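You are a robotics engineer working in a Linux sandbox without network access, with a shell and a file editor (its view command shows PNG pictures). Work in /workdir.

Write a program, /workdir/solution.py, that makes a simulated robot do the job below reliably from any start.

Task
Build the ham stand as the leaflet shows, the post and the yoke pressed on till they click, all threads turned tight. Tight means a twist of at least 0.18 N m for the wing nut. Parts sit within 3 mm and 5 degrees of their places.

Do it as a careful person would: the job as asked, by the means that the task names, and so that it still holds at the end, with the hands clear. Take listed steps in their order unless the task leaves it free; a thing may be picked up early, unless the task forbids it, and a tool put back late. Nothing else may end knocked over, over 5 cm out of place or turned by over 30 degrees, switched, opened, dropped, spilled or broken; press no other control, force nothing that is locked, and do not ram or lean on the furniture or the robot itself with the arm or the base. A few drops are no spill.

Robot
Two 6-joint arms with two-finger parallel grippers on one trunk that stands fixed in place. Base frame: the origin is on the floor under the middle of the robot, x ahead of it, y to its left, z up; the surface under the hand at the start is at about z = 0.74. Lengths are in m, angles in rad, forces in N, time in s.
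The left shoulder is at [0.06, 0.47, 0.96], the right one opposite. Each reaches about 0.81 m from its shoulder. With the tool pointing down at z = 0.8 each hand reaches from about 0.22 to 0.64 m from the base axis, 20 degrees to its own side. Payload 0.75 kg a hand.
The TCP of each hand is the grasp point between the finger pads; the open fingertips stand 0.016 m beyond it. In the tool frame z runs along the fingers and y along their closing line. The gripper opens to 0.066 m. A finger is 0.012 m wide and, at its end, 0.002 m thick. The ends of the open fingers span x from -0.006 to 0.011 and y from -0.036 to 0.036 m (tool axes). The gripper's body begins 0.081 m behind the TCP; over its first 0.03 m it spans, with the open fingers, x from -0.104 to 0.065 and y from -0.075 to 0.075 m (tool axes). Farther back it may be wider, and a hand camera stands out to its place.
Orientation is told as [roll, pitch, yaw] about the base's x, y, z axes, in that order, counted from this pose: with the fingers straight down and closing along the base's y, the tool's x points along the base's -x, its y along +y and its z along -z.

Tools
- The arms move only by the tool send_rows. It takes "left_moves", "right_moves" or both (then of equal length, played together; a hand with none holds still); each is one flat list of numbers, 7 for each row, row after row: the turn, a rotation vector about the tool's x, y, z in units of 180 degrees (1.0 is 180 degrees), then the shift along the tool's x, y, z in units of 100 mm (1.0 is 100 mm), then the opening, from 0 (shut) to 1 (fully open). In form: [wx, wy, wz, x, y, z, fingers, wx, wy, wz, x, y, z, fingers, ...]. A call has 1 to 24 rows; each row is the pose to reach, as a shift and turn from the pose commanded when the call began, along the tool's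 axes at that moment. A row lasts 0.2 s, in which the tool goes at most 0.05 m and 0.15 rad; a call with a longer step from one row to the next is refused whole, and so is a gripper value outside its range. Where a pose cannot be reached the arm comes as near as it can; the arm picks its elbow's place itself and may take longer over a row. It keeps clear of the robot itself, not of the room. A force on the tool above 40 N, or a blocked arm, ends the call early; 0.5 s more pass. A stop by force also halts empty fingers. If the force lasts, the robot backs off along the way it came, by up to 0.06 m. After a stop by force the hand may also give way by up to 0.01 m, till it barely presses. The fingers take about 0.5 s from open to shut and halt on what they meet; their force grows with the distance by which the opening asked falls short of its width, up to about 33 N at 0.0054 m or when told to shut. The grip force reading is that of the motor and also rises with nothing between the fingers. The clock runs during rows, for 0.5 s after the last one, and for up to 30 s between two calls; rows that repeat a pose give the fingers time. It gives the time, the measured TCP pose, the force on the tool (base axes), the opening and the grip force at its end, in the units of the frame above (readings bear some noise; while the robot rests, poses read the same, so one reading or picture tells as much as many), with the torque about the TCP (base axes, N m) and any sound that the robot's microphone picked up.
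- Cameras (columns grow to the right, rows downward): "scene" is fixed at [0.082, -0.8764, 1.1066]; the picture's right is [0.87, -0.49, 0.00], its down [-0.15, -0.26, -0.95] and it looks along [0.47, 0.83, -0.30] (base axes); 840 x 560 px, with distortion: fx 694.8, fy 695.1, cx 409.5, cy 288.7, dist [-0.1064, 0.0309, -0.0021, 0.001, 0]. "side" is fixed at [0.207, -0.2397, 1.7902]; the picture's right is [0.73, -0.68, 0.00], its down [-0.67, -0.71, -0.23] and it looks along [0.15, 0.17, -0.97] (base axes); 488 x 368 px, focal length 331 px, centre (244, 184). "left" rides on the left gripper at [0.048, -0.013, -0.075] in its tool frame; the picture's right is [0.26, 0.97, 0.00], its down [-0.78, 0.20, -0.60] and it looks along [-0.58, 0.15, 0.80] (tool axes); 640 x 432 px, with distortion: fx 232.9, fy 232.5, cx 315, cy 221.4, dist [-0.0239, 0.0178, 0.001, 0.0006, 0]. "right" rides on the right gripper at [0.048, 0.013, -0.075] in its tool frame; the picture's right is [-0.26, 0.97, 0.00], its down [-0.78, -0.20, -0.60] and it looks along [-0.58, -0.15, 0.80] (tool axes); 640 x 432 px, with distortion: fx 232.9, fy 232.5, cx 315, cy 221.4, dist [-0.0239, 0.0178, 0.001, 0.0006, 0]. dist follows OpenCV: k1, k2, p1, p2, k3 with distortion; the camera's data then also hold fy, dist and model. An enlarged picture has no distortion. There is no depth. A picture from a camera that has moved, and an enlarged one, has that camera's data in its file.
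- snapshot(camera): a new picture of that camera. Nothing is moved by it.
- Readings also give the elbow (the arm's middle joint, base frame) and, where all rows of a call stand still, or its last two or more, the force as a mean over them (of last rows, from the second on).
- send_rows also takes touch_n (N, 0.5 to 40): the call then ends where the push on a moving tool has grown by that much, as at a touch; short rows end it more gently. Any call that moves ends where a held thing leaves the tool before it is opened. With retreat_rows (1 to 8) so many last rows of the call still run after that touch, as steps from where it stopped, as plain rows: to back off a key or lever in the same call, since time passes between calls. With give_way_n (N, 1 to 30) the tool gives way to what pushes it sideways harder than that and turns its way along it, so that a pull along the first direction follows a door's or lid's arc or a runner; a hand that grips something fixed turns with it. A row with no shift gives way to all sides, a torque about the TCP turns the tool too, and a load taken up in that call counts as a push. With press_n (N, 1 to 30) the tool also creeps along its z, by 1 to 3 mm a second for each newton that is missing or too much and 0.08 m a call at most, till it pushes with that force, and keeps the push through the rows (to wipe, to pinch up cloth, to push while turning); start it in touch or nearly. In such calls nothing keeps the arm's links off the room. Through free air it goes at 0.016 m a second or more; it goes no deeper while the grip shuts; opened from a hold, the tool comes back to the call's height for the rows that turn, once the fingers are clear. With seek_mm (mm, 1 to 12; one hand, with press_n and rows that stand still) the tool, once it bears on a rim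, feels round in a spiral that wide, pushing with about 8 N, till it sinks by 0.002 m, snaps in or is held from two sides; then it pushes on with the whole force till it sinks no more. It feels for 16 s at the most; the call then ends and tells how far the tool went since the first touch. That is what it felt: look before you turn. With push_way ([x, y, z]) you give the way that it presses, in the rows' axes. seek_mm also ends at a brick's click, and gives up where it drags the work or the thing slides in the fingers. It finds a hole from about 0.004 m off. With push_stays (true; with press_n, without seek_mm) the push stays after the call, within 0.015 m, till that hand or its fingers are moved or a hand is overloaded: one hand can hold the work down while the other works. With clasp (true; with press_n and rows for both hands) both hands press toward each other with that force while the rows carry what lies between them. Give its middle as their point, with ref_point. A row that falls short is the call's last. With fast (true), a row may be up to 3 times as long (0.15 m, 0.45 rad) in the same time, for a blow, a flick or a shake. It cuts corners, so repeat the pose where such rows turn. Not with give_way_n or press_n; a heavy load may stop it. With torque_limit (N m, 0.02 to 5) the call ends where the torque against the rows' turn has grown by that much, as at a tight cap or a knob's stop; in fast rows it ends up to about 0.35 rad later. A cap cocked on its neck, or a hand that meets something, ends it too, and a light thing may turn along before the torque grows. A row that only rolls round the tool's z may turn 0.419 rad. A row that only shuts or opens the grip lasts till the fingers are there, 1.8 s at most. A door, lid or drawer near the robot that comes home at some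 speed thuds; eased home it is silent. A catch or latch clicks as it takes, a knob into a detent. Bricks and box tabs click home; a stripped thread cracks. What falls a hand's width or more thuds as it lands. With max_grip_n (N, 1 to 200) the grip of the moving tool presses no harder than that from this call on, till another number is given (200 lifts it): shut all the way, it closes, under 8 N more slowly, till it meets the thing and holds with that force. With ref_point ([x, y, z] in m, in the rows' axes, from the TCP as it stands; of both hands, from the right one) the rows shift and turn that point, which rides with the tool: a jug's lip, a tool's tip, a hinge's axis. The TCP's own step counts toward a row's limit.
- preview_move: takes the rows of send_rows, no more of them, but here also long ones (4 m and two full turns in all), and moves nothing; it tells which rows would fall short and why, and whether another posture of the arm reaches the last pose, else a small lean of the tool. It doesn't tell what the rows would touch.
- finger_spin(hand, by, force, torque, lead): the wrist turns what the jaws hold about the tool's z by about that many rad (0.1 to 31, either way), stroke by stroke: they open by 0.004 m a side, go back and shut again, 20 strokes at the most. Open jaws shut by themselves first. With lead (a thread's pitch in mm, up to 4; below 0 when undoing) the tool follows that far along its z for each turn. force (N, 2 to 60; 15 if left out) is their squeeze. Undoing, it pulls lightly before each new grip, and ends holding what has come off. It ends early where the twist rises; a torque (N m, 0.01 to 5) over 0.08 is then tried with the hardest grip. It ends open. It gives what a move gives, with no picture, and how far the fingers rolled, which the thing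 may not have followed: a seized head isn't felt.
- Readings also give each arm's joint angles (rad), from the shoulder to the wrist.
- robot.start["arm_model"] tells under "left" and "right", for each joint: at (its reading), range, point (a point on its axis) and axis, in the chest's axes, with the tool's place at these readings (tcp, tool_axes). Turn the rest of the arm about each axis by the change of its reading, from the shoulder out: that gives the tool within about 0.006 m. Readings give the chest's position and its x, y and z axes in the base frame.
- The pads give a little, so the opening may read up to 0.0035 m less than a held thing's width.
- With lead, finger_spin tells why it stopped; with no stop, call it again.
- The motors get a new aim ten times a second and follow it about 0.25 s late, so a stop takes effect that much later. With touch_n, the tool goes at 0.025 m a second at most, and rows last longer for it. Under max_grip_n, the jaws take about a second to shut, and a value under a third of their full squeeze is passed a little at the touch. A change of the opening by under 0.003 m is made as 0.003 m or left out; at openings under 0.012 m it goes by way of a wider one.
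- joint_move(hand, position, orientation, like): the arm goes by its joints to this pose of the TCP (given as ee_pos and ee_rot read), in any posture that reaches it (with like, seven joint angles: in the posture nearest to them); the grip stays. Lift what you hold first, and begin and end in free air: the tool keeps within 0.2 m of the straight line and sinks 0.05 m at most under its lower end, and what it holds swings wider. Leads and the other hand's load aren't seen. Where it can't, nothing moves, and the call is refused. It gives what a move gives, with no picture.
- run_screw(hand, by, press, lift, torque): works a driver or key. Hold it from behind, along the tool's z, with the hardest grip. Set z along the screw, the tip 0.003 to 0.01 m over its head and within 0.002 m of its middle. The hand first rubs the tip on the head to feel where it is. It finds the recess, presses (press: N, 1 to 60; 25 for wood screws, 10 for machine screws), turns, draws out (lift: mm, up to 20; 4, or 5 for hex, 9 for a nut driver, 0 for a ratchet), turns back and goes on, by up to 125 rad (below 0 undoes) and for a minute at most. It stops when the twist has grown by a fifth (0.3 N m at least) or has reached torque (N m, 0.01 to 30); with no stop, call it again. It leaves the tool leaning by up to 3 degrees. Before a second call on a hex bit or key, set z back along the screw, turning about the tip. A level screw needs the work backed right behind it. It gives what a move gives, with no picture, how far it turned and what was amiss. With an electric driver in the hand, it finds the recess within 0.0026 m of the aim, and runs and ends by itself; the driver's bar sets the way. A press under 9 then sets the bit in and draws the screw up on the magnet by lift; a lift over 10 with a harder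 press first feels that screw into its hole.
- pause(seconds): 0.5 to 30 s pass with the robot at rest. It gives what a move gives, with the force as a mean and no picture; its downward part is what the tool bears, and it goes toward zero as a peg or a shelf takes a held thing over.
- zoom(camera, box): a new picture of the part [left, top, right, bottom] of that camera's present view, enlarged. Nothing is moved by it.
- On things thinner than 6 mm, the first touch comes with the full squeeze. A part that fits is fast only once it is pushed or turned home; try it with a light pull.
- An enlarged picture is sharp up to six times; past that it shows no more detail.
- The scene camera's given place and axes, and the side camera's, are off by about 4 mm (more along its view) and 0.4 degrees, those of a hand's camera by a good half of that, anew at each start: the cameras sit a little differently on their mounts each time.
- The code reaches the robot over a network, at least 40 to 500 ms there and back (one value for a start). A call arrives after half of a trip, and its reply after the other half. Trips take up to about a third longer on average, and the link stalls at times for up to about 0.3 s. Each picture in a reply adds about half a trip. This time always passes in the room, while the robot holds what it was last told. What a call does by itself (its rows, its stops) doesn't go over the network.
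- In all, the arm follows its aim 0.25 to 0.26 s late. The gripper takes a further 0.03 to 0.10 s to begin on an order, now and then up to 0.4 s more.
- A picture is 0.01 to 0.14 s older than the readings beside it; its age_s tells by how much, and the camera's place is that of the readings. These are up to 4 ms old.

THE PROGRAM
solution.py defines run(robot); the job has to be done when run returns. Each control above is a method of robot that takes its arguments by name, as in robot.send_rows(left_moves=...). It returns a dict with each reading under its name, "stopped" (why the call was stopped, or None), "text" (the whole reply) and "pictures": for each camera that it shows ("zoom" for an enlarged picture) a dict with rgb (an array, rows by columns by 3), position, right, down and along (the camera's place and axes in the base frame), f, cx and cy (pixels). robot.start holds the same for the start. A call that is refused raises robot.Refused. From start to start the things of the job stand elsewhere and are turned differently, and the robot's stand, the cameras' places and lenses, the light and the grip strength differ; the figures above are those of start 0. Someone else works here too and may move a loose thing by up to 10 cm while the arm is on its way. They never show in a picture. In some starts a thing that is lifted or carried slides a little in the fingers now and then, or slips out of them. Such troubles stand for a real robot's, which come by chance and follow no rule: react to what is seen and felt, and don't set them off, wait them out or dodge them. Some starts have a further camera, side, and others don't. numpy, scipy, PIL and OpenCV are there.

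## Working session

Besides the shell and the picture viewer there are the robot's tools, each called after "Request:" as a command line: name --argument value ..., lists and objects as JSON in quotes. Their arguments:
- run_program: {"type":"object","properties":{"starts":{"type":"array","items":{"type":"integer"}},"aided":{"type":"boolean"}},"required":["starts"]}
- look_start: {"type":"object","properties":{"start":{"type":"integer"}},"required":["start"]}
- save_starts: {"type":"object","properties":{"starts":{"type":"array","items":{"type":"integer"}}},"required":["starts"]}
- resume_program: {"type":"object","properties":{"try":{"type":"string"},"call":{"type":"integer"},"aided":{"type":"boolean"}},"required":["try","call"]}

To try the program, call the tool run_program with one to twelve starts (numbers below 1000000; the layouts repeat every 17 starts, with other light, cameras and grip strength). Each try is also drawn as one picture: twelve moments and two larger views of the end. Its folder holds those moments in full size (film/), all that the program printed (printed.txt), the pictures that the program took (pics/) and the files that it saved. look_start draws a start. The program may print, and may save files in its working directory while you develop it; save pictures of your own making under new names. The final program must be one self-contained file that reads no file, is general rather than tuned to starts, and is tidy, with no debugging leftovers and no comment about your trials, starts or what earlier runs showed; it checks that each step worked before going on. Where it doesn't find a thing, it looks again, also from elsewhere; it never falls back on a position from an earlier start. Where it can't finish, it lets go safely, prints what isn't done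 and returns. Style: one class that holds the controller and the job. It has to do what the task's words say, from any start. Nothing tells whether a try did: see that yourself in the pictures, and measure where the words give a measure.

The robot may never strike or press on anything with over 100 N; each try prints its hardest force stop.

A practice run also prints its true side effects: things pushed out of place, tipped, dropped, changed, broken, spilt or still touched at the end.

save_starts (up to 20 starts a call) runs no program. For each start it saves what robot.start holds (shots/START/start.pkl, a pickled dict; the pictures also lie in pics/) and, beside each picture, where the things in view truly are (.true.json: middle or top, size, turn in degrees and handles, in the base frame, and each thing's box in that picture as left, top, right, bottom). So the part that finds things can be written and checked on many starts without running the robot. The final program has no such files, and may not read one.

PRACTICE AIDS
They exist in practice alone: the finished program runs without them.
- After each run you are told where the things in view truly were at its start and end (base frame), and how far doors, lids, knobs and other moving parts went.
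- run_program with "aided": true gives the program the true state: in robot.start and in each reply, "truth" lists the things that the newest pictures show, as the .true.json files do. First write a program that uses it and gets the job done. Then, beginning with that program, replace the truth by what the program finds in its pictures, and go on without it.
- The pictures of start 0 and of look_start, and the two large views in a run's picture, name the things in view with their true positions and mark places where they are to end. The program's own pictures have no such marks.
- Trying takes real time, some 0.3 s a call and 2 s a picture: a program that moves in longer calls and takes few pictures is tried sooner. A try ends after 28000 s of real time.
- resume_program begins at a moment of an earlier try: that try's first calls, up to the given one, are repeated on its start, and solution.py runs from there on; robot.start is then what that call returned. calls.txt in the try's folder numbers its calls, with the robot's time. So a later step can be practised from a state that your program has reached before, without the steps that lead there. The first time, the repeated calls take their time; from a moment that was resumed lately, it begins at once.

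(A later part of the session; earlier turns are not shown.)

```bash
cd /workdir; cat src/b_parts.py src/c_state.py
```

```text
# ---------------------------------------------------------------- the parts and how they can be held

BOARD_TOP = TABLE + 26.3 * MM
PIN, MORTISE = np.array([-90.0, 0, 0]), np.array([140.0, 0, 0])
UPRIGHT, X_UP, Y_UP, Y_DOWN = np.eye(4), turn(Y, -np.pi / 2), turn(X, np.pi / 2), turn(X, -np.pi / 2)
ALONG_Y, ALONG_X, ALL_ROUND = (turn(Z, np.radians(a)) for a in ([0, 180], [90, 270], np.arange(0, 360, 15)))
FINGERTIP = 17.5
PALM_BODY, FOREARM_BODY = body_of(PALM), body_of(FOREARM)
FINGER_SKIN, PALM_SKIN, FOREARM_SKIN = skin_of(finger_solids(0), 7), skin_of(PALM, 18), skin_of(FOREARM, 40)
HAND_SKIN = np.r_[FINGER_SKIN, PALM_SKIN]
HAND_SPREAD = np.r_[np.sign(FINGER_SKIN) * [0, 0.5, 0], 0 * PALM_SKIN]
HAND_MARGIN = 0.7 * MM + 0.06 * (FINGERTIP * MM - HAND_SKIN[:, 2]).clip(0, 0.15)


def hand_points(gaps):
    return HAND_SKIN + HAND_SPREAD * np.asarray(gaps)[..., None, None]


def resting(kind, *turns):
    """Poses of a part on a level face at height nought, each with the degrees after which its outline repeats."""
    corners = np.concatenate(SHAPES[kind][0]) * MM
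    return [(raised(R, -apply(R, corners)[:, 2].min()), period) for R, period in turns]


def grasps_at(point, closings, width, leans, best=None, cost=0.0, inset=5.0, aside=3.7, low=False):
    """Grasps of a point, leaning about the closing line; leans above nought put the camera on top.

    'best' is the lean for seating the part, if the grasp serves for that. The point lies 'inset' behind the
    fingertips; with 'low' it gives the height of their lowest corner instead.
    """
    grasps = []
    for R, lean in itertools.product(closings, leans):
        angle = np.radians(lean)
        centre = np.add(point, low * inset * (abs(np.cos(angle)) + abs(np.sin(angle))) * UP)
        T = shift(centre * MM) @ R @ DOWN @ turn(Y, angle) @ shift(np.array([-aside, 0, inset - FINGERTIP]) * MM)
        grasps.append(Bag(T=T, width=width * MM, opening=min(FULL_OPENING, (width + 22) * MM) if width else 0, cost=cost,
                          seating=np.inf if best is None else ((lean - best) / 45) ** 2))
    return grasps


def usable(grasps, solids, margin=2 * MM):
    """Those grasps, as arrays, at which the hand gets to the part and touches it with the fingertips only."""
    body, kept = body_of(solids), []
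    for g in grasps:
        tests = [(backed(g.T, back), g.opening, margin) for back in (0, 0.015, 0.035)] + [(g.T, g.width, -1.2 * MM)]
        for T, gap, least in tests:
            points = apply(T, hand_points(gap))
            points = points[norm(points - body.centre, axis=1) < body.radius + margin]
            if len(points) and distance_to(body, points).min() < least:
                break
        else:
            kept.append(g)
    return Bag(**{key: np.array([vars(g)[key] for g in kept]) for key in vars(kept[0])})


def part_of(kind, colour, area, mass, rests, grasps, symmetries=ALONG_Y, stands=()):
    """Colour, area seen from above, mass, ways to lie, to be stood for a moment and to be held."""
    return Bag(colour=colour, area=area, mass=mass, rests=resting(kind, *rests), stands=resting(kind, *stands),
               symmetries=symmetries, grasps=usable(sum(grasps, []), SHAPES[kind][0]), skin=skin_of(SHAPES[kind][0], 9))


SLIGHT, ANY = range(-50, 41, 10), range(-140, 141, 10)
PARTS = {
    'board': Bag(colour='wood', area=60000, mass=0, rests=[(shift((BOARD_TOP - TABLE) * UP), 360)]),
    'ring': part_of('ring', 'plain', 1400, 0.02, [(UPRIGHT, 10)],
                    [grasps_at((0, 0, 1.8), ALONG_Y[:1], 42, SLIGHT, 0, low=True)], ALL_ROUND),
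    'cradle': part_of('cradle', 'plain', 4400, 0.1, [(UPRIGHT, 180)],
                      [grasps_at((0, 0, 15.3), ALONG_X[:1], 42, SLIGHT, 0, inset=8)]),
    'post': part_of('post', 'dark', 8500, 0.17, [(X_UP, 360)],
                    [grasps_at((0, 0, z), ALONG_Y[:1], 50, ANY, None, cost, 7) for z, cost in ((70, 0.1), (45, 0.5))]
                    + [grasps_at((0, 0, z), ALONG_Y[:1], 50, range(55, 81, 5), 70, cost, 8)
                       for z, cost in ((60, 0.1), (75, 0), (90, 0.1), (110, 0.5))]),
    'brace': part_of('brace', 'dark', 4000, 0.06, [(Y_UP, 360), (Y_DOWN, 360)],
                     [grasps_at((0, 0, 7), ALONG_X, 56, ANY)]
                     + [grasps_at((x, 0, z), ALONG_Y, 18, range(-50, 61, 10), 35, cost, 8)
                        for x, z, cost in ((2, 30, 0.1), (8, 45, 0), (14, 60, 0.2))], UPRIGHT[None], [(UPRIGHT, 360)]),
    'yoke': part_of('yoke', 'wood', 4000, 0.1, [(X_UP, 360), (UPRIGHT, 180)],
                    [grasps_at((0, y, 41), ALONG_Y[:1], 29.5, ANY, None, 0.3) for y in (-41.2, 41.2)]
                    + [grasps_at((0, y, 41), ALONG_Y[:1], 29.5, range(50, 76, 5), 62, 0.3) for y in (-41.2, 41.2)]
                    + [grasps_at((0, 0, 13), ALONG_X[:1], 32, SLIGHT, 0, 0, 7)]),
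    'bar': part_of('bar', 'plain', 3000, 0.05, [(UPRIGHT, 180)],
                   [grasps_at((0, y, 2.5), ALONG_X[:1], 26, SLIGHT, 0, abs(y) / 40, low=True) for y in (-22, 0, 22)]),
    'nut': part_of('nut', 'plain', 500, 0.03, [(UPRIGHT, 180)],
                   [grasps_at((0, 0, 2.2), ALONG_Y[:1], 20, SLIGHT, None, 0.1, low=True),
                    grasps_at((0, 0, 2.2), ALONG_Y[:1], 20, [0], 0, aside=1, low=True)]),
}

# The board is slid by its pin, which one hand pinches, and by the outer mortise, which takes the other's shut fingers.
AROUND_MORTISE = [V + MORTISE for V in both_sides([box((9.5, 60), (-80, 80), (-26, 0))], X)
                  + both_sides([box((-10, 10), (19.5, 80), (-26, 0))], Y) + [box((-10, 10), (-20, 20), (-26, -19))]]
HANDLES = [usable(grasps_at(PIN + (0, 0, 6), ALL_ROUND, 9.9, SLIGHT, low=True), SHAPES['board'][0]),
           usable(sum((grasps_at(MORTISE + (0, y, -9), ALL_ROUND, 0, SLIGHT, inset=0) for y in (-8, -4, 0, 4, 8)), []),
                  AROUND_MORTISE, 1.5 * MM)]


def seat_of(kind, carrier, place, depth, sideways=(0, 0, 0), clicks=False):
    return Bag(kind=kind, carrier=carrier, T=shift(np.multiply(place, MM)), depth=depth * MM,
               sideways=np.multiply(sideways, MM), clicks=clicks)


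# The leaflet's steps: what goes where on which part, how far it slides on, and from which side it comes if not from above.
SEATS = [seat_of('ring', 'board', PIN, 23.2), seat_of('cradle', 'board', PIN + (0, 0, 8.5), 14.7),
         seat_of('post', 'board', MORTISE, 19.4, clicks=True), seat_of('brace', 'board', (97.6, 0, 0), 19.2, (-10, 0, 0)),
         seat_of('yoke', 'post', (0, 0, 140), 15, clicks=True), seat_of('bar', 'yoke', (0, 0, 50), 22.2),
         seat_of('nut', 'yoke', (0, -42, 64), 8.2), seat_of('nut', 'yoke', (0, 42, 64), 8.2)]


# ---------------------------------------------------------------- maps of the table

MAP_CORNER, MAP_SIZE, CELL = np.array([0.1, -0.72]), np.array([400, 720]), 2 * MM
LEVELS = TABLE + np.array([0, 12, 24, 40, 65, 100, 150, 220]) * MM
VOXELS = np.stack(np.meshgrid(*(MAP_CORNER[k] + CELL * np.arange(0.5, MAP_SIZE[k], 2) for k in (X, Y)), LEVELS,
                              indexing='ij'), -1).astype(np.float32)


def cells_of(points):
    index = np.rint((points[..., :2] - MAP_CORNER) / CELL).astype(int).clip(0, MAP_SIZE - 1)
    return index[..., 0], index[..., 1]


def grown(heights, margin):
    return cv2.dilate(heights, cv2.getStructuringElement(cv2.MORPH_ELLIPSE, (2 * round(margin / CELL) + 1,) * 2))


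def heights_of(*solids):
    """A map of the tops of convex solids on the table."""
    heights = np.full(MAP_SIZE, TABLE, np.float32)
    for V in sorted(solids, key=lambda V: V[:, 2].max()):
        cv2.fillConvexPoly(heights, cv2.convexHull(np.int32(np.c_[cells_of(V)[::-1]])), float(V[:, 2].max()))
    return heights


def solids_at(body, T):
    return [apply(T, V) for V in body.solids]


def between(A, B, count):
    """Frames on the straight way from A to B, without A."""
    return np.array([nudge(A, offset(A, B) * k / count) for k in range(1, count + 1)])


# ---------------------------------------------------------------- the controller

SEEN, PROVEN, SURE = 0.42, 0.55, 0.7
FINEST = 0.33 * MM
APPROACH, LIFT = 0.055, 0.03
WANDER = np.array([1.5, 1.5, 2, 3, 3, 3]) * 1e-3
ON_SUPPORT = spread((1, 1, 0.001), (0.001, 0.001, 1.5))
ANY_WAY = spread(1, 2)


class HamStand:
    """The robot's picture of the scene, its moves and the job."""

    def __init__(self, robot):
        self.robot = robot
        self.nodes, self.P, self.cameras = [], np.zeros((0, 0)), {}
        self.arms = [self.add_arm(name) for name in SIDES]
        for name in ('side', 'scene'):
            if name in robot.start['pictures']:
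                self.add_camera(name, None, spread((3, 3, 6), 0.35))
        self.things = [self.add_thing(kind) for kind in [*SHAPES, 'nut']]
        self.board = self.things[0]
        self.unknown = np.ones(VOXELS.shape[:3], bool)

    # ------------------------------------------------------------ a tree of frames under one Kalman filter

    def add_node(self, name, parent, T, deviations, **more):
        first = len(self.P)
        self.P = np.pad(self.P, (0, len(deviations)))
        self.P[first:, first:] = np.diag(np.square(deviations))
        node = Bag(name=name, parent=parent, T=T, at=slice(first, len(self.P)), basis=np.eye(6), errors=None, **more)
        self.nodes.append(node)
        return node

    def add_arm(self, name):
        """An arm's errors are, for each joint, an offset, a sag under torque and a part that wanders with posture."""
        shoulder = shift(np.add(self.robot.start['chest position'], (0.06, 0.47 * SIDES[name], 0)))
        base = self.add_node(name + ' shoulder', None, shoulder, spread(2, 0.3))
        deviations = np.r_[np.radians([1.2, 1.2, 1.2, 3.5, 1.2, 3.5]), np.radians([0, 0.15, 0.3, 0.4, 0.4, 0]), WANDER]
        arm = self.add_node(name, base, np.eye(4), deviations, shoulder=shoulder, held=None, command=None, opening=1.0,
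                            way=np.zeros(6, int), bias=np.zeros((3, 6)), gap=self.robot.start[name + '_finger_gap'])
        arm.errors, arm.q = np.zeros(18), self.joints_in(self.robot.start, arm)
        arm.tool = self.add_node(name + ' tool', arm, np.eye(4), spread(1.5, 0.5))
        self.refresh(arm)
        arm.camera = self.add_camera(name, arm, spread(2.2, 0.25))
        return arm

    def add_camera(self, name, arm, deviations):
        lens = view_of(self.robot.start['pictures'][name])
        T = inv(arm.shoulder @ tool_of(arm.q)) @ lens.T if arm else lens.T
        self.cameras[name] = self.add_node(name, arm.tool if arm else None, T, deviations, lens=lens, mount=T, arm=arm)
        return self.cameras[name]

    def add_thing(self, kind):
        return self.add_node(kind, None, np.eye(4), ANY_WAY, model=edge_model(*SHAPES[kind]), found=False, seat=None,
                             slack=ON_SUPPORT, doubts=np.zeros((2, 1000)))

    @staticmethod
    def joints_in(reply, arm):
        axes = Rotation.from_euler('xyz', reply[arm.name + '_ee_rot']).as_matrix()
        return joints_for(inv(arm.shoulder) @ frame(reply[arm.name + '_ee_pos'], axes) @ DOWN)

    @staticmethod
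    def load_of(arm):
        return PARTS[arm.held.name].mass if arm.held else 0.0

    def refresh(self, arm):
        torque = mechanics(arm.q, self.load_of(arm))[1]
        weights = np.c_[np.eye(6), np.diag(torque), np.eye(6)]
        arm.slip = weights @ arm.errors
        arm.T = tool_of(arm.q + arm.slip)
        arm.basis = np.kron(np.eye(2), arm.T[:3, :3].T) @ mechanics(arm.q + arm.slip)[0] @ weights

    def sense(self, arm, q):
        """Takes in new joint readings; the wandering errors are the less certain the farther the joints went."""
        moved = abs(q - arm.q)
        kept, wander = np.exp(-moved.sum() / 1.5), np.arange(arm.at.stop - 6, arm.at.stop)
        arm.errors[12:] *= kept
        self.P[wander] *= kept
        self.P[:, wander] *= kept
        self.P[wander, wander] += (1 - kept ** 2) * WANDER ** 2 + 0.2 * np.minimum(moved, 0.0015) ** 2
        arm.q = q
        self.refresh(arm)

    def note(self, reply):
        self.reply = reply
        for arm in self.arms:
            arm.gap = reply[arm.name + '_finger_gap']
            self.sense(arm, self.joints_in(reply, arm))
        return reply

    def pose(self, node):
        return self.pose(node.parent) @ node.T if node.parent else node.T

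    def sensitivity(self, node, viewer, point):
        """How a point of a node moves, as another node sees it, with the filter's state."""
        A = np.zeros((6, len(self.P)))
        for link, sign in ((node, 1), (viewer, -1)):
            while link:
                A[:, link.at] += sign * carry_over(self.pose(link), point) @ link.basis
                link = link.parent
        return A

    def update(self, A, fit):
        """Takes in a fit; as the filter is linear, no single one may shrink the uncertainty more than tenfold."""
        PA = self.P @ A.T
        gain = PA @ inv(np.eye(6) + 1.01 * fit.information @ A @ PA)
        change = gain @ fit.pull
        self.P -= gain @ fit.information @ PA.T
        self.P = (self.P + self.P.T) / 2
        for node in self.nodes:
            if node.errors is None:
                node.T = node.T @ nudge(np.eye(4), change[node.at])
            else:
                node.errors += change[node.at]
                self.refresh(node)

    def loosen(self, thing, deviations):
        """Grants that a thing may have moved about its middle; the deviations are in the base's axes."""
        T = self.pose(thing)
        A = inv(carry_over(T, apply(T, thing.model.centre))) * deviations
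        self.P[thing.at, thing.at] += A @ A.T

    def put(self, thing, parent, T, slack, amount):
        """Notes that a thing now is at T, on the table, on another thing or in a hand, and which ways it can move."""
        thing.parent, thing.T = parent, inv(self.pose(parent)) @ T if parent else T
        thing.found, thing.slack = True, slack
        self.P[thing.at], self.P[:, thing.at] = 0, 0
        self.loosen(thing, amount * slack + spread(0.1, 0.1))

    # ------------------------------------------------------------ looking

    def take(self, camera, points=None):
        """A whole picture, or an enlarged one around some points."""
        if points is None:
            picture = self.robot.snapshot(camera=camera.name)['pictures'][camera.name]
        else:
            lens = camera.lens
            lens.T = self.pose(camera)
            pixels, depth = project(lens, points)
            pixels, least = pixels.clip(0, lens.size), max(1 / 6, lens.f * FINEST / max(np.median(depth), 0.05))
            size = lens.size * min(1, max(least, *(np.ptp(pixels, axis=0) * 1.15 + 24) / lens.size))
            corner = np.clip((pixels.min(0) + pixels.max(0) - size) / 2, 0, lens.size - size)
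            part = [int(v) for v in (*corner, *(corner + size))]
            picture = self.robot.zoom(camera=camera.name, box=part)['pictures']['zoom']
        view = view_of(picture)
        if camera.arm:
            self.sense(camera.arm, joints_for(inv(camera.arm.shoulder) @ view.T @ inv(camera.mount)))
        view.camera, view.T, view.colours = camera, self.pose(camera), None
        return view

    def corners(self, *things):
        return np.concatenate([apply(self.pose(thing), thing.model.corners) for thing in things])

    def screens(self, view, but=None):
        """What may stand in the way of a view, each as body, pose and margin."""
        screens = [(thing.model, self.pose(thing), -0.3 * MM) for thing in self.things if thing.found and thing is not but]
        for arm in self.arms:
            T, own = self.pose(arm.tool), view.camera is arm.camera
            screens.append((body_of(finger_solids(arm.gap)), T, (0.8 if own else 4) * MM))
            if not own:
                forearm = self.pose(arm.parent) @ joint_frames(arm.q + arm.slip)[2]
                screens += [(PALM_BODY, T, 8 * MM), (FOREARM_BODY, forearm, 10 * MM)]
        return screens

    def measure(self, view, thing):
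        """Fits a thing where it is expected, or else near by. Gives the score, or None if it is out of sight."""
        T, screens = self.pose(thing), self.screens(view, thing)
        A = self.sensitivity(thing, view.camera, T[:3, 3])
        covariance = A @ self.P @ A.T + np.diag(spread(0.05, 0.05) ** 2)
        fit = fit_edges(view, thing.model, T, covariance, screens)
        if fit and fit.score < SURE:
            moves = carry_over(shift(apply(T, thing.model.centre)), T[:3, 3]) * 5 * thing.slack
            moved = fit_edges(view, thing.model, T, covariance + moves @ moves.T, screens)
            if moved and moved.score > max(SEEN + 0.05, fit.score + 0.08) and moved.count > 0.7 * fit.count:
                self.loosen(thing, 5 * thing.slack)
                fit = moved
        if fit and fit.score > SEEN:
            self.update(A, fit)
            view.T = self.pose(view.camera)
        return fit and fit.score

    def measure_fingers(self, arm):
        """Finds how the camera sits on the hand from the outline of the open fingers."""
        blades = edge_model(finger_solids(arm.gap)[::3])
        blades.crease[:] = False
        for _ in range(2):
            view = self.take(arm.camera, apply(self.pose(arm.tool), box((-8, 25), (-45, 45), (-20, 20)) * MM))
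            T = self.pose(arm.tool)
            A = self.sensitivity(arm.tool, arm.camera, T[:3, 3])
            fit = fit_edges(view, blades, T, A @ self.P @ A.T, [])
            if fit and fit.score > SEEN:
                self.update(A, fit)

    def blobs_like(self, view, thing):
        """Unexplained patches of a thing's colour and size, each with the best resting poses for its outline."""
        view.colours = view.colours or colours_of(view)
        known = np.ones(view.size[::-1], bool)
        for body, T, _ in self.screens(view, thing):
            if body is not self.board.model:
                known &= cv2.dilate(silhouette(view, body, T), np.ones((5, 5))) == 0
        part, board = PARTS[thing.name], np.zeros_like(known)
        if self.board.found and thing is not self.board:
            board = cv2.dilate(silhouette(view, self.board.model, self.pose(self.board)), np.ones((3, 3))) > 0
        mask = known & np.where(board, view.colours[part.colour] & (part.colour != 'wood'),
                                view.colours['plain' if part.colour == 'plain' else 'wood'])
        count, labels, stats, centres = cv2.connectedComponentsWithStats(
            cv2.morphologyEx(np.uint8(mask), cv2.MORPH_OPEN, np.ones((3, 3))))
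        blobs = []
        for k in range(1, count):
            blob = labels == k
            level = BOARD_TOP if board[blob].mean() > 0.7 else TABLE
            place = point_at(view, centres[k], level + 0.012)
            share = stats[k, cv2.CC_STAT_AREA] * (project(view, place)[1] / view.f / MM) ** 2 / part.area
            if 0.2 < place[0] < 0.8 and abs(place[1]) < 0.62 and 0.2 < share < 3:
                away = cv2.distanceTransform(np.uint8(~blob), cv2.DIST_L2, 3)
                around = known & (away > 2) & (away < 6)
                if (around & (view.colours['table'] | board)).sum() > 0.5 * around.sum():
                    rests = [(raised(T, level), period) for T, period in part.rests]
                    blobs.append(outline_matches(view, thing.model, rests, place, blob, known))
        return sorted((matches for matches in blobs if matches[0][0] > 0.6), key=lambda matches: -matches[0][0])

    def search(self, view, thing):
        """Seeks a missing thing in a whole picture and checks the likely places in enlarged ones."""
        for matches in self.blobs_like(view, thing)[:3]:
            guesses = []
            for rating, T in matches:
                if rating > matches[0][0] - 0.2 and all(norm(offset(T, other)[3:]) > 0.3 for other in guesses):
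                    guesses.append(T)
            near = self.take(view.camera, apply(guesses[0], thing.model.corners))
            fits = [(self.try_guess(near, thing, T), T) for T in guesses[:8]]
            fit, T = max(fits, key=lambda pair: pair[0].score if pair[0] else 0)
            if fit and fit.score > PROVEN:
                on_board = apply(T, thing.model.corners)[:, 2].min() > TABLE + 0.012
                self.put(thing, self.board if on_board else None, T, ON_SUPPORT, 20)
                self.update(self.sensitivity(thing, view.camera, T[:3, 3]), fit)
                view.T = near.T = self.pose(view.camera)
                self.measure(near, thing)
                return True
        return False

    def try_guess(self, view, thing, T):
        """Fits a thing from a resting pose whose outline roughly agrees with the picture."""
        screens = self.screens(view, thing)
        points = edge_points(view, thing.model, T, screens, 5)
        if len(points.J) < 10:
            return None
        A = self.sensitivity(None, view.camera, T[:3, 3])
        J = points.J[:, :6] * (points.depth / view.f / (0.05 * thing.model.radius + 2.5 * MM))[:, None]
        prior = inv(A @ self.P @ A.T + np.diag((20 * ON_SUPPORT + spread(0.3, 0.2)) ** 2)) + J.T @ J / len(J)
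        return fit_edges(view, thing.model, T, inv(prior), screens)

    def review(self, camera):
        """Takes a whole picture: checks the known things, seeks the missing ones and notes where the table is free."""
        view = self.take(camera)
        scores = [(thing, self.measure(view, thing)) for thing in self.things if thing.found]
        for thing in self.things:
            if not thing.found and (self.board.found or thing is self.board):
                self.search(view, thing)
        view.T = self.pose(camera)
        free = np.uint8((view.colours or colours_of(view))['table'])
        for thing in self.things:
            if thing.found and camera.arm:
                free |= cv2.dilate(silhouette(view, thing.model, self.pose(thing)), np.ones((5, 5)))
        pixels, depth = project(view, VOXELS)
        inside = in_picture(view, pixels, depth)
        self.unknown[inside] &= free[tuple(np.rint(pixels[inside]).astype(int).T[::-1])] == 0
        return scores
```

```bash
cd /workdir; cat src/d_motion.py src/e_plan.py; cat dev/wrap.py dev/u3.py dev/mk.py; cat solution.py
```

```text
    # ------------------------------------------------------------ moving

    def joints_at(self, arm, T):
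        """The joint readings at which the tool truly is at T."""
        return joints_for(inv(self.pose(arm.parent)) @ T @ inv(arm.tool.T)) - arm.slip

    def lead(self, arm, q, way):
        """How far the command must lie ahead of joints that are to move a given way (-1, 0 or 1) to q."""
        torque = mechanics(q, self.load_of(arm))[1]
        return way * (STICTION + STICTION_UNDER_LOAD * abs(torque)) - SAG * torque + np.choose(way + 1, arm.bias)

    def anchor(self, arm):
        """Makes the commanded pose known by commanding, in free air, the pose that the arm is in."""
        arm.bias[:] = 0
        command = arm.q + self.lead(arm, arm.q, np.zeros(6, int))
        T = arm.shoulder @ tool_of(command)
        self.note(self.robot.joint_move(hand=arm.name, position=T[:3, 3].tolist(),
                                        orientation=Rotation.from_matrix((T @ DOWN)[:3, :3]).as_euler('xyz').tolist()))
        arm.command = command

    def send(self, tracks, **options):
        """Plays joint commands, given for each arm as rows of six angles and an opening. Gives why it stopped early."""
        dense = [[np.r_[arm.command, arm.opening]] for arm, _ in tracks]
        for goals in zip(*(rows for _, rows in tracks)):
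            count = 1
            for rows, goal in zip(dense, goals):
                T = tool_of(np.linspace(rows[-1], goal, 7)[:, :6])
                steps = inv(T[:-1]) @ T[1:]
                turns = Rotation.from_matrix(steps[:, :3, :3]).magnitude()
                pace = 6 * max(norm(steps[:, :3, 3], axis=1).max() / 0.042, turns.max() / 0.125)
                count = max(count, int(pace / (3 if np.array_equal(rows[-1][:5], goal[:5]) else 1)) + 1)
            for rows, goal in zip(dense, goals):
                rows.extend(np.linspace(rows[-1], goal, count + 1)[1:])
        for first in range(1, len(dense[0]), 24):
            moves = {}
            for (arm, _), rows in zip(tracks, dense):
                rows = np.array(rows[first:first + 24])
                steps = inv(tool_of(arm.command)) @ tool_of(rows[:, :6])
                turns = Rotation.from_matrix(steps[:, :3, :3]).as_rotvec() / np.pi
                moves[arm.name + '_moves'] = np.c_[turns, 10 * steps[:, :3, 3], rows[:, 6].clip(0, 1)].ravel().tolist()
                arm.command, arm.opening = rows[-1, :6], rows[-1, 6]
            if self.note(self.robot.send_rows(**moves, **options))['stopped']:
                return self.reply['stopped']
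        return None

    def follow(self, *paths, opening=None, free=True):
        """Leads arms through joint readings, ahead of sag and friction, and then relaxes them so they don't creep."""
        tracks, ends = [], []
        for arm, path in paths:
            commands, q, way = [], arm.q, np.zeros(6, int)
            for goal in path:
                way = np.where(abs(goal - q) > 0.0004, np.sign(goal - q), way).astype(int)
                commands += [] if commands else [q + self.lead(arm, q, way)]
                commands.append(goal + self.lead(arm, goal, way))
                q = goal
            ends.append((commands[-1], way))
            commands += [commands[-1]] * 3 + [q + self.lead(arm, q, 0 * way)]
            tracks.append((arm, np.c_[commands, np.full(len(commands), arm.opening if opening is None else opening)]))
        stopped = self.send(tracks)
        if stopped:
            raise RuntimeError(f'a move was stopped: {stopped}')
        for (arm, _), (command, way) in zip(paths, ends):
            if free:
                missing = (command - arm.q - self.lead(arm, arm.q, way)) * abs(way)
                arm.bias[way + 1, np.arange(6)] += missing.clip(-0.008, 0.008)
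                arm.bias[1] = (arm.bias[0] + arm.bias[2]) / 2
            arm.way = np.where(way, way, arm.way)

    # ------------------------------------------------------------ planning

    def room(self, *but, solids=None):
        """Height maps of what the hands must keep off ('hard') and had better keep off ('soft').

        Other things are only known as what no picture showed to be table, so just their lower part is taken as certain.
        """
        levels = np.cumprod(self.unknown, 2).sum(2).repeat(2, 0).repeat(2, 1)
        nearest = ndimage.minimum_filter1d((levels == 0).argmax(0) + 1000 * (levels > 0).all(0), 121)
        brink = np.arange(MAP_SIZE[0])[:, None] < nearest
        others = np.where(brink, TABLE, np.r_[TABLE, LEVELS[1:], 1.05][levels]).astype(np.float32)
        if solids is None:
            solids = [V for thing in self.things if thing.found and thing not in but and not self.holder(thing)
                      for V in solids_at(thing.model, self.pose(thing))]
        heights = heights_of(*solids)
        return Bag(hard=grown(np.maximum(heights, others.clip(max=TABLE + 0.04)), 3 * MM),
                   soft=grown(np.maximum(heights, others), 10 * MM), heights=heights, taken=np.uint8(levels > 0))

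    def holder(self, thing):
        return next((arm for arm in self.arms if arm.held is thing), None)

    def crowding(self, arm, T, gaps, room, margin=0.0, carried=None):
        """For poses of the tool: nought if the arm is well clear, one if it is close to something, else infinite."""
        forearm = self.pose(arm.parent) @ joint_frames(np.nan_to_num(self.joints_at(arm, T) + arm.slip))[2]
        points = [apply(T, hand_points(np.broadcast_to(gaps, len(T)))) - HAND_MARGIN[:, None] * UP,
                  apply(forearm, FOREARM_SKIN) - 0.015 * UP]
        at_trunk = points[0][..., 0].min(1) < 0.14
        points = np.concatenate(points + ([] if carried is None else [apply(T, carried)]), 1)
        cells, height = cells_of(points), points[..., 2] - margin
        return np.where((height < room.hard[cells]).any(1) | at_trunk, np.inf, (height < room.soft[cells]).any(1))

    def effort(self, arm, T, lift):
        """How awkward it is to reach tool poses, to back away from them and to lift from them."""
        ways = (T, backed(T, APPROACH), raised(T, lift))
        q = [self.joints_at(arm, way) for way in ways]
        twisted = np.max([abs(other - q[0]).max(-1) for other in q[1:]], 0) > 1
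        return sum(strain(joints) for joints in q) / 2 + 0.5 * tilt(T) ** 2 + np.where(twisted, np.inf, 0)

    def closeness(self, arm, T, gaps, room):
        """The crowding at grasps and on the way to them."""
        cost = self.crowding(arm, T, gaps, room)
        for back in (0.02, APPROACH):
            free = np.flatnonzero(cost < np.inf)
            if len(free):
                cost[free] = np.maximum(cost[free], self.crowding(arm, backed(T[free], back), gaps[free], room))
        return cost

    def stops_for(self, thing, room, rests, keep_off=0):
        """Poses in which a part can be put down on free table or on the board."""
        board, poses = self.pose(self.board), []
        holes = heights_of(apply(board, box((70, 155), (-25, 25), (0,)) * MM)) > TABLE + MM
        on_board = (room.heights > BOARD_TOP - 0.003) & (room.heights < BOARD_TOP + 0.003)
        free_board = grown(np.uint8(~on_board | holes), 8 * MM) == 0
        free_table = grown(np.uint8((room.heights > TABLE + MM) | room.taken), 12 * MM) == 0
        places = np.array(list(itertools.product(np.arange(0.28, 0.7, 0.02), np.arange(-0.5, 0.5, 0.02), [0])))
        off_table, off_board = np.broadcast_to(keep_off, (2, *MAP_SIZE))
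        for rest, period in rests:
            for yaw in np.radians(np.arange(0, period, 15)):
                T = turn(Z, yaw + np.arctan2(board[1, 0], board[0, 0])) @ rest
                T[:2, 3] -= apply(T, thing.model.centre)[:2]
                cells = cells_of(apply(T, PARTS[thing.name].skin[::3]) + places[:, None])
                for free, level in ((free_table & (off_table == 0), TABLE), (free_board & (off_board == 0), board[2, 3])):
                    poses += list(shift(places[free[cells].all(1)] + level * UP) @ T)
        return np.reshape(poses, (-1, 4, 4))[np.random.default_rng(0).permutation(len(poses))[:1200]]

    def seated_poses(self, seat, carrier):
        """The poses at a seat that differ in more than the part's symmetry: a nut may start at any angle."""
        return carrier @ seat.T @ (ALL_ROUND[:12] if seat.kind == 'nut' else UPRIGHT[None])

    def route(self, thing, goals, goal_costs, seat=None, but=()):
        """The first leg of the best way to bring a part to one of some poses, with up to two stops. None if there is none."""
        part, room = PARTS[thing.name], self.room(thing, *but)
        grasps, start = part.grasps, self.pose(thing)
        stops = self.stops_for(thing, room, part.rests + part.stands) if seat else goals[:0]
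        poses = np.concatenate([start[None], goals, stops])
        at_goal = (np.arange(len(poses)) > 0) & (np.arange(len(poses)) <= len(goals))
        holds = part.symmetries[:, None] @ grasps.T
        n, s, g = self.holds_above_ground(thing, poses, holds, at_goal & bool(seat))
        extra = grasps.cost / 2 + np.where(at_goal[:, None] & bool(seat), grasps.seating, 0)
        lift = LIFT + (seat.depth * at_goal[n] if seat else 0 * n)
        cost = np.full((len(poses), len(holds), 2, len(grasps.T)), np.inf, np.float32)
        for a, arm in enumerate(self.arms):
            cost[n, s, a, g] = self.effort(arm, poses[n] @ holds[s, g], lift[:, None]) + extra[n, g] + thing.doubts[a, g] / 2
        best, checked = cost.min(1), np.zeros(len(poses), bool)
        stay = 1.5 + norm(poses[:, :2, 3] - start[:2, 3], axis=1) + 4 * (abs(poses[:, 2, 3] - start[2, 3]) > 0.1)
        stay[at_goal] = goal_costs
        while True:
            ahead, layers = np.where(at_goal, stay, np.inf), []
            for _ in range(3):
                onward = (best + ahead[:, None, None]).min(0)
                layers.append((ahead, onward))
                ahead = np.where(at_goal, stay, (best + onward).min((1, 2)) + stay)
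            if ahead[0] == np.inf:
                return None
            legs, here = [], 0
            for ahead, onward in layers[::-1]:
                if not at_goal[here]:
                    a, g = np.unravel_index((best[here] + onward).argmin(), onward.shape)
                    here = (best[:, a, g] + ahead).argmin()
                    legs.append((a, g, here))
            fresh = [n for n in (0, *(leg[2] for leg in legs)) if not checked[n]]
            if not fresh:
                break
            for n, (a, arm) in itertools.product(fresh, enumerate(self.arms)):
                s, g = np.nonzero(cost[n, :, a] < np.inf)
                if len(s):
                    cost[n, s, a, g] += self.closeness(arm, poses[n] @ holds[s, g], grasps.opening[g], room)
            best[fresh], checked[fresh] = cost[fresh].min(1), True
        a, g, there = legs[0]
        first, second = (holds[cost[n, :, a, g].argmin(), g] for n in (0, there))
        return Bag(arm=self.arms[a], index=(a, g), hold=first, width=grasps.width[g], opening=grasps.opening[g],
                   goal=poses[there] @ second @ inv(first), last=at_goal[there], legs=len(legs))

    @staticmethod
    def holds_above_ground(thing, poses, holds, seated):
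        """The indices of pose, symmetry and grasp at which the hand points down and clears what the part rests on."""
        rows, kinds = np.unique(poses[:, 2, :3].round(3) + 0.0, axis=0, return_inverse=True)
        points = hand_points(PARTS[thing.name].grasps.opening)
        down, clear = [], []
        for up in rows:
            ups = up @ holds[..., :3, :3]
            lowest = ((ups[:, :, None] * points).sum(-1) - HAND_MARGIN).min(-1) + holds[..., :3, 3] @ up
            down.append(ups[..., 2] < -0.15)
            clear.append(lowest > (thing.model.corners @ up).min())
        return np.nonzero(np.array(down)[kinds] & (np.array(clear)[kinds] | seated[:, None, None]))

    def way_to(self, arm, T, gap):
        """Joint readings that lead from where the arm is to a pose, as low as is safe."""
        room, here = self.room(), self.pose(arm.tool)
        carried = apply(arm.held.T, PARTS[arm.held.name].skin) if arm.held else None
        ends, ways = [], []
        for end in (here, T):
            inward = (self.pose(arm.parent) - end)[:3, 3] * [1, 1, 0]
            steps = [h * UP + pull * inward for h in (0, 0.03, 0.07, 0.12, 0.18, 0.26) for pull in (0, 0.15, 0.35)
                     if h or not pull]
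            lines = self.joints_at(arm, shift(np.array(steps)[:, None] * np.linspace(0, 1, 5)[:, None]) @ end)
            ends.append([line for line in lines if strain(line[-1]) < np.inf and abs(np.diff(line, axis=0)).max() < 0.5
                         and (np.ptp(line, axis=0).max() == 0 or self.passage(arm, line[2:], gap, room, 0, carried) < np.inf)])
        for up, down in itertools.product(*ends):
            path = np.r_[up[1:], down[::-1]]
            ways.append((norm(np.diff(tool_of(np.r_[up[:1], path])[:, :3, 3], axis=0), axis=1).sum(), path, up, down))
        best, best_cost = None, np.inf
        for length, path, up, down in sorted(ways, key=lambda way: way[0]):
            if length < best_cost:
                across = np.linspace(up[-1], down[-1], int(abs(up[-1] - down[-1]).max() / 0.05) + 3)
                margin = 0.02 * np.sin(np.linspace(0, np.pi, len(across)))[:, None] ** 0.5 * min(1, len(across) / 8)
                cost = length + 0.4 * self.passage(arm, across, gap, room, margin, carried)
                if cost < best_cost:
                    best, best_cost = path, cost
        if best is None:
            raise RuntimeError(f'the {arm.name} arm finds no free way')
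        return best[np.r_[abs(np.diff(best, axis=0)).max(1) > 1e-6, True]]

    def passage(self, arm, path, gap, room, margin, carried):
        T = self.pose(arm.parent) @ tool_of(path + arm.slip) @ arm.tool.T
        return self.crowding(arm, T, gap, room, margin, carried).max()

    def seat_effort(self, boards):
        """How awkward all the steps would be with the board at some poses."""
        board, total = self.pose(self.board), 0
        places, solids = {'board': board}, solids_at(self.board.model, board)
        moves = (boards @ inv(board))[:, None]
        for seat in SEATS:
            part, grasps = PARTS[seat.kind], PARTS[seat.kind].grasps
            poses = self.seated_poses(seat, places[seat.carrier])
            T = (poses[::3, None, None] @ part.symmetries[::1 + len(part.symmetries) // 20, None] @ grasps.T)
            g = np.broadcast_to(np.arange(len(grasps.T)), T.shape[:3])
            T, g = T[grasps.seating[g] < np.inf], g[grasps.seating[g] < np.inf]
            heights = heights_of(*solids)
            points = apply(T, hand_points(grasps.opening[g])) - HAND_MARGIN[:, None] * UP
            hard, soft = ((points[..., 2] < grown(heights, m)[cells_of(points)]).any(1) for m in (3 * MM, 10 * MM))
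            cost = (grasps.cost[g] + grasps.seating[g] + soft)[~hard]
            efforts = [(self.effort(arm, moves @ T[~hard], LIFT + seat.depth) + cost).min(1) for arm in self.arms]
            total = total + np.min(efforts, 0)
            places[seat.kind] = poses[0]
            solids += solids_at(next(thing for thing in self.things if thing.name == seat.kind).model, poses[0])
        return total

    def handles_for(self, path, room=None):
        """Arms and holds for sliding the board along a path, with their effort."""
        choices = []
        left_first = apply(path[0], PIN * MM)[1] > apply(path[0], MORTISE * MM)[1]
        for arm, handle in zip(self.arms if left_first else self.arms[::-1], HANDLES):
            T = path[[0, len(path) // 2, -1], None] @ handle.T
            cost = self.effort(arm, T, 0.01).max(0)
            free = np.flatnonzero(cost < np.inf)
            if room and len(free):
                cost[free] += self.closeness(arm, T[0, free], handle.opening[free], room)
            g = cost.argmin()
            choices.append(Bag(arm=arm, hold=handle.T[g], opening=handle.opening[g], width=handle.width[g], cost=cost[g]))
        return choices

    def work_place(self):
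        """Where to slide the board so that all steps are within reach: its path, and the parts that lie in the way."""
        board, room, best = self.pose(self.board), self.room(), None
        goals = [board]
        for x, y, yaw in itertools.product(np.arange(0.32, 0.55, 0.02), np.arange(-0.28, 0.29, 0.02), range(-24, 25, 8)):
            T = turn(Z, np.radians(yaw)) @ board
            goals.append(shift(np.r_[[x, y] - apply(T, MORTISE * MM)[:2], 0]) @ T)
        goals = np.array(goals)
        distance = norm((goals - board)[:, :3, 3], axis=1)
        goals, distance = goals[distance < 0.3], distance[distance < 0.3]
        costs = self.seat_effort(goals) + 6 * distance + 2 * norm((goals - board)[:, :2, 0], axis=1) ** 2
        loose = [thing for thing in self.things[1:] if thing.found and thing.parent is None]
        feet = [cells_of(apply(self.pose(thing), PARTS[thing.name].skin)) for thing in loose]
        own = heights_of(*solids_at(self.board.model, board)) > TABLE + MM
        taken = (room.taken > 0) & (grown(np.uint8(own), 8 * MM) == 0)
        for k in np.argsort(costs):
            if costs[k] == np.inf or (best and costs[k] > best.cost):
                break
            path = np.r_[board[None], between(board, goals[k], 8)]
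            swept = np.uint8(heights_of(*(apply(T, self.board.model.solids[0]) for T in path)) > TABLE + MM)
            if (grown(swept, 6 * MM) & taken).sum() > 12:
                continue
            swept = grown(swept, 14 * MM)
            in_way = [thing for thing, cells in zip(loose, feet) if k and swept[cells].any()]
            cost = costs[k] + 1.2 * len(in_way)
            if not best or cost < best.cost:
                cost += sum(choice.cost for choice in self.handles_for(path)) / 2 if k else 0
                if cost < (best.cost if best else np.inf):
                    best = Bag(cost=cost, path=path if k else None, swept=swept, in_way=in_way)
        return best
"""dev wrapper: logs, overlays, checkpoints"""
import sys,time,pickle,glob,os,traceback,gzip
import main
from main import *
np.set_printoptions(linewidth=200,suppress=True,precision=2)
TRUE=dict(board='ham stand board',ring='glide ring',cradle='swivel cradle',post='wooden post',brace='wooden brace',yoke='hoof yoke',bar='clamp bar',nut='wing nut')
class Spy:
    def __init__(s,r): s.r=r; s.start=r.start; s.Refused=r.Refused; s.n=0; s.log=None
    def __getattr__(s,k):
        f=getattr(s.r,k)
        def g(**a):
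            r=f(**a); s.n+=1; s.last=r
            if r.get('stopped') or r.get('sound') or 'click' in r.get('text',''): s.log('  !!',k,r.get('stopped'),r.get('sound'),r['text'][:300].replace('\n',' '))
            return r
        return g
class Dev(HamStand):
    def __init__(s,robot):
        s.f=open('log.txt','w',buffering=1); s.t0=time.time(); s.np_=0; s.view=None; s.reply=robot.start
        spy=Spy(robot); spy.log=s.log; super().__init__(spy)
        ff=main.fit_edges
        def fe(view,model,guess,cov,screens):
            r=ff(view,model,guess,cov,screens)
            if r: r.guess=guess; r.cov=cov
            s.fits.append((model,r,screens,guess)); return r
        main.fit_edges=fe; s.fits=[]
    def log(s,*a): print('[%d %.0fs r%.0f]'%(s.robot.n,s.reply['clock'],time.time()-s.t0),*a,file=s.f)
    def flush(s):
        v=s.view
        if v is not None:
            im=((v.rgb[...,::-1]/255.)**.7*255).astype(np.uint8).copy()
            for pix,col in v.marks:
                for u in pix: cv2.circle(im,tuple(np.rint(u*16).astype(int)),11,col,-1,cv2.LINE_AA,4)
            cv2.putText(im,'%d %s %s'%(v.id,v.camera.name,' '.join(v.notes)),(3,14),0,.45,(0,0,0),3); cv2.putText(im,'%d %s %s'%(v.id,v.camera.name,' '.join(v.notes)),(3,14),0,.45,(0,255,255),1)
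            cv2.imwrite('v%03d.jpg'%v.id,im,[1,88])
    def take(s,camera,points=None):
        v=super().take(camera,points); v.id=s.robot.n; v.marks=[]; v.notes=[]; s.view=v; s.flush()
        s.dump('snap%03d.pkl'%v.id,shot=Bag(rgb=v.rgb,f=v.f,centre=v.centre,T=v.T,camera=camera)); return v
    def mark(s,view,model,T,screens,col,note):
        view.marks.append((edge_points(view,model,T,screens,4).pixels,col)); view.notes.append(note); s.view=view; s.flush()
    def update(s,A,fit):
        C=A@s.P@A.T; g=fit.pull; H=fit.information
        try: s.m2=g@np.linalg.lstsq(H+H@C@H,g,rcond=1e-12)[0]
        except Exception: s.m2=-1
        s.used=fit; super().update(A,fit)
    def measure(s,view,thing):
        s.fits=[]; s.used=None; r=super().measure(view,thing)
        if r is not None:
            f=s.used or s.fits[0][1]; d=offset(f.guess,f.T); d[:3]=apply(f.T,thing.model.centre)-apply(f.guess,thing.model.centre)
            s.log('   v%d %s %s'%(view.id,view.camera.name,thing.name),' '.join('%.2f'%x[1].score for x in s.fits if x[1]),'n',f.count,'d',(d*np.r_[[1e3]*3,[57.3]*3]).round(1),'m2 %.0f'%s.m2 if s.used else 'REJ','MOVED' if len(s.fits)>1 and s.used is s.fits[1][1] else '')
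            s.mark(view,thing.model,s.pose(thing),s.screens(view,thing),(255,0,255) if s.used else (0,0,255),'%s %.2f'%(thing.name,r))
        return r
    def measure_fingers(s,arm):
        s.fits=[]; T=arm.camera.T.copy(); super().measure_fingers(arm)
        s.log('fingers',[f[1] and '%.2f'%f[1].score for f in s.fits],offset(T,arm.camera.T)*1e3)
        s.mark(s.view,s.fits[-1][0],s.pose(arm.tool),[],(255,0,255),'fingers')
    def try_guess(s,view,thing,T):
        f=super().try_guess(view,thing,T); s.log('   guess v%d'%view.id,thing.name,T[:2,3],f and '%.2f %d'%(f.score,f.count)); return f
    def blobs_like(s,view,thing):
        b=super().blobs_like(view,thing); s.log('  blobs v%d'%view.id,thing.name,[(round(float(m[0][0]),2),m[0][1][:2,3].round(2).tolist()) for m in b]); return b
    def follow(s,*paths,**k):
        super().follow(*paths,**k)
        for arm,p in paths: s.log('  follow',arm.name,'miss',((arm.q-p[-1])*1e3).round(1),'mm',((tool_of(arm.q)-tool_of(p[-1]))[:3,3]*1e3).round(1),'F',s.reply[arm.name+'_force'])
    def report(s):
        for t in s.things:
            T=s.pose(t); s.log('thing',t.name,t.found,(apply(T,t.model.centre)*1e3).round(1),'yaw %.1f'%np.degrees(np.arctan2(T[1,0],T[0,0])),'tilt %.1f'%np.degrees(tilt(T)))
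        for a in s.arms: s.log('arm',a.name,np.degrees(a.errors[:12]),'base',offset(a.shoulder,a.parent.T)*1e3,'tool',offset(np.eye(4),a.tool.T)*1e3)
    def dump(s,name,**more):
        d={k:v for k,v in s.__dict__.items() if k not in('robot','f','t0','view','fits','reply','used')}; d.update(more)
        names={id(t.model):t.name for t in s.things}; names.update({id(c.lens.rgb):'none' for c in s.cameras.values()}); names.update({id(c.lens.channels):'none' for c in s.cameras.values()})
        class Pk(pickle.Pickler):
            def persistent_id(p,o): return names.get(id(o))
        with gzip.open(name,'wb',1) as f: Pk(f).dump(d)
    def save(s,tag=''):
        s.dump('state_%09.2f.pkl'%s.reply['clock']); s.log('SAVED',tag,'state_%09.2f.pkl'%s.reply['clock'])
    def restore(s,folder):
        f=min(glob.glob(f'/workdir/runs/{folder}*/state_*.pkl'),key=lambda f:abs(float(f[-13:-4])-s.robot.start['clock']))
        s.__dict__.update(undump(f)); s.log('restored',f); s.note(s.robot.start)
MODELS={}
def undump(name):
    class Up(pickle.Unpickler):
        def persistent_load(p,k):
            if k!='none' and k not in MODELS: MODELS[k]=edge_model(*SHAPES[k])
            return MODELS.get(k)
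    return Up(gzip.open(name,'rb')).load()
def snap(run,k,cls=HamStand):
    """state and view as they were when picture k was taken"""
    s=cls.__new__(cls); s.__dict__.update(undump(glob.glob(f'/workdir/runs/{run}*/snap{k:03d}.pkl')[0])); w=s.shot
    v=view_of(dict(rgb=w.rgb,f=w.f,cx=w.centre[0]+.5,cy=w.centre[1]+.5,position=w.T[:3,3],right=w.T[:3,0],down=w.T[:3,1],along=w.T[:3,2])); v.camera=w.camera; v.colours=None
    return s,v
def paint(v,items,up=1):
    im=cv2.resize(((v.rgb[...,::-1]/255.)**.7*255).astype(np.uint8),None,fx=up,fy=up,interpolation=cv2.INTER_CUBIC)
    for m,T,sc in items:
        for u in edge_points(v,m,T,sc,3).pixels: cv2.circle(im,tuple(np.rint(((u+.5)*up-.5)*16).astype(int)),10,(255,0,255),-1,cv2.LINE_AA,4)
    return im
import time; t=time.time()
from wrap import *
print('import',time.time()-t,{k:len(p.grasps.T) for k,p in PARTS.items() if k!='board'},[len(h.T) for h in HANDLES])
import json
def fake(n):
    """state from the truth of a start; obstacles carved from truth boxes"""
    st=pickle.load(open(f'/workdir/shots/{n}/start.pkl','rb')); s=HamStand(Bag(start=st)); T={}
    for f in glob.glob(f'/workdir/shots/{n}/pics/*.true.json'):
        for t in json.load(open(f))['things']: T[t['name'],tuple(t['centre'])]=t
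    sol=[]
    for (name,c),t in T.items():
        th=next((x for x in s.things if TRUE[x.name]==name and not x.found),None); R=turn(Z,np.radians(t['yaw']))
        if th is None: sol.append(apply(shift(c)@R,box(*[(-d/2,d/2) for d in t['size']]))); continue
        cands=[R@PARTS[th.name].rests[-1][0]] if t['tilt']<45 else [turn(Z,k*np.pi/2)@R@r for k in range(4) for r,_ in PARTS[th.name].rests if abs(r[2,2])<.5]
        v=view_of(st['pictures']['side']); best=None
        for P in cands:
            P=raised(P,TABLE); P[:2,3]+=np.array(c[:2])-apply(P,th.model.centre)[:2]
            f=fit_edges(v,th.model,P,np.diag(spread(4,(.3,.3,1))**2),[]) if len(cands)>1 else None; sc=f.score if f else 0
            if best is None or sc>best[0]: best=sc,P
        s.put(th,None,best[1],ON_SUPPORT,1)
    H=heights_of(*[V for V in sol if V[:,2].min()<.9])[::2,::2]; s.unknown=(H[...,None]>LEVELS+.001)|(VOXELS[...,0]<.26)
    for a in s.arms: a.q=s.joints_at(a,shift((.3,.42*SIDES[a.name],1.03))@DOWN); s.refresh(a)
    return s
def plot(s,extra=()):
    r=s.room(); im=cv2.applyColorMap(np.uint8(np.clip((r.hard-TABLE)*3000,0,255)),cv2.COLORMAP_BONE); im[r.taken>0,2]=120
    for V,c in extra: cv2.polylines(im,[cv2.convexHull(np.int32(np.c_[cells_of(V)[::-1]]))],True,c,1)
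    return im[350:30:-1,680:40:-1]
if __name__=='__main__':
  ims=[]
  for n in range(17):
    s=fake(n); t=time.time(); w=s.work_place()
    if not w: print(n,'none',[x.found for x in s.things]); continue
    B=w.path[-1]; print(n,'%.1fs cost %.1f'%(time.time()-t,w.cost),'post',apply(B,MORTISE*MM)[:2],'turn %.0f'%np.degrees(offset(w.path[0],B)[5]),'seat %.1f'%s.seat_effort(B[None])[0],[x.name for x in w.in_way],[round(float(c.cost),1) for c in s.handles_for(w.path,s.room(s.board,*w.in_way))])
    ims.append(cv2.resize(plot(s,[(apply(B,s.board.model.solids[0]),(0,255,0))]),None,fx=.6,fy=.6,interpolation=cv2.INTER_AREA))
  ims+=[0*ims[0]]*3; cv2.imwrite('../pics/a.png',np.vstack([np.hstack(ims[k:k+4]) for k in range(0,len(ims)-3,4)]))
import glob
open('/workdir/dev/main.py','w').write(''.join(open(f).read() for f in sorted(glob.glob('/workdir/src/?_*.py'))))
import sys; sys.path.insert(0,'/workdir/dev')
from wrap import *
def run(robot):
    s=Dev(robot)
    def P(arm,x,y,z,yaw,lean,roll):
        k=SIDES[arm.name]; return shift((x,k*y,z))@turn(Z,-k*yaw)@turn(Y,-lean)@turn(X,k*roll)@DOWN
    try:
        for a in s.arms: s.anchor(a)
        s.follow(*[(a,[s.joints_at(a,P(a,.3,.42,1.03,0,0,0))]) for a in s.arms])
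        s.search(s.take(s.cameras['scene']),s.board)
        for a in s.arms:
            for k,p in enumerate([(.46,.06,1.03,.3,.45,0),(.46,.16,.96,-.5,.4,-.35),(.56,.33,1.0,.1,.35,0),(.36,.34,1.02,.7,.15,0)]):
                s.follow((a,[s.joints_at(a,P(a,*p))]))
                if k==0: s.measure_fingers(a)
                s.review(a.camera)
        s.review(s.cameras['scene'])
    except Exception: traceback.print_exc(file=sys.stdout)
    s.report(); s.save()
```

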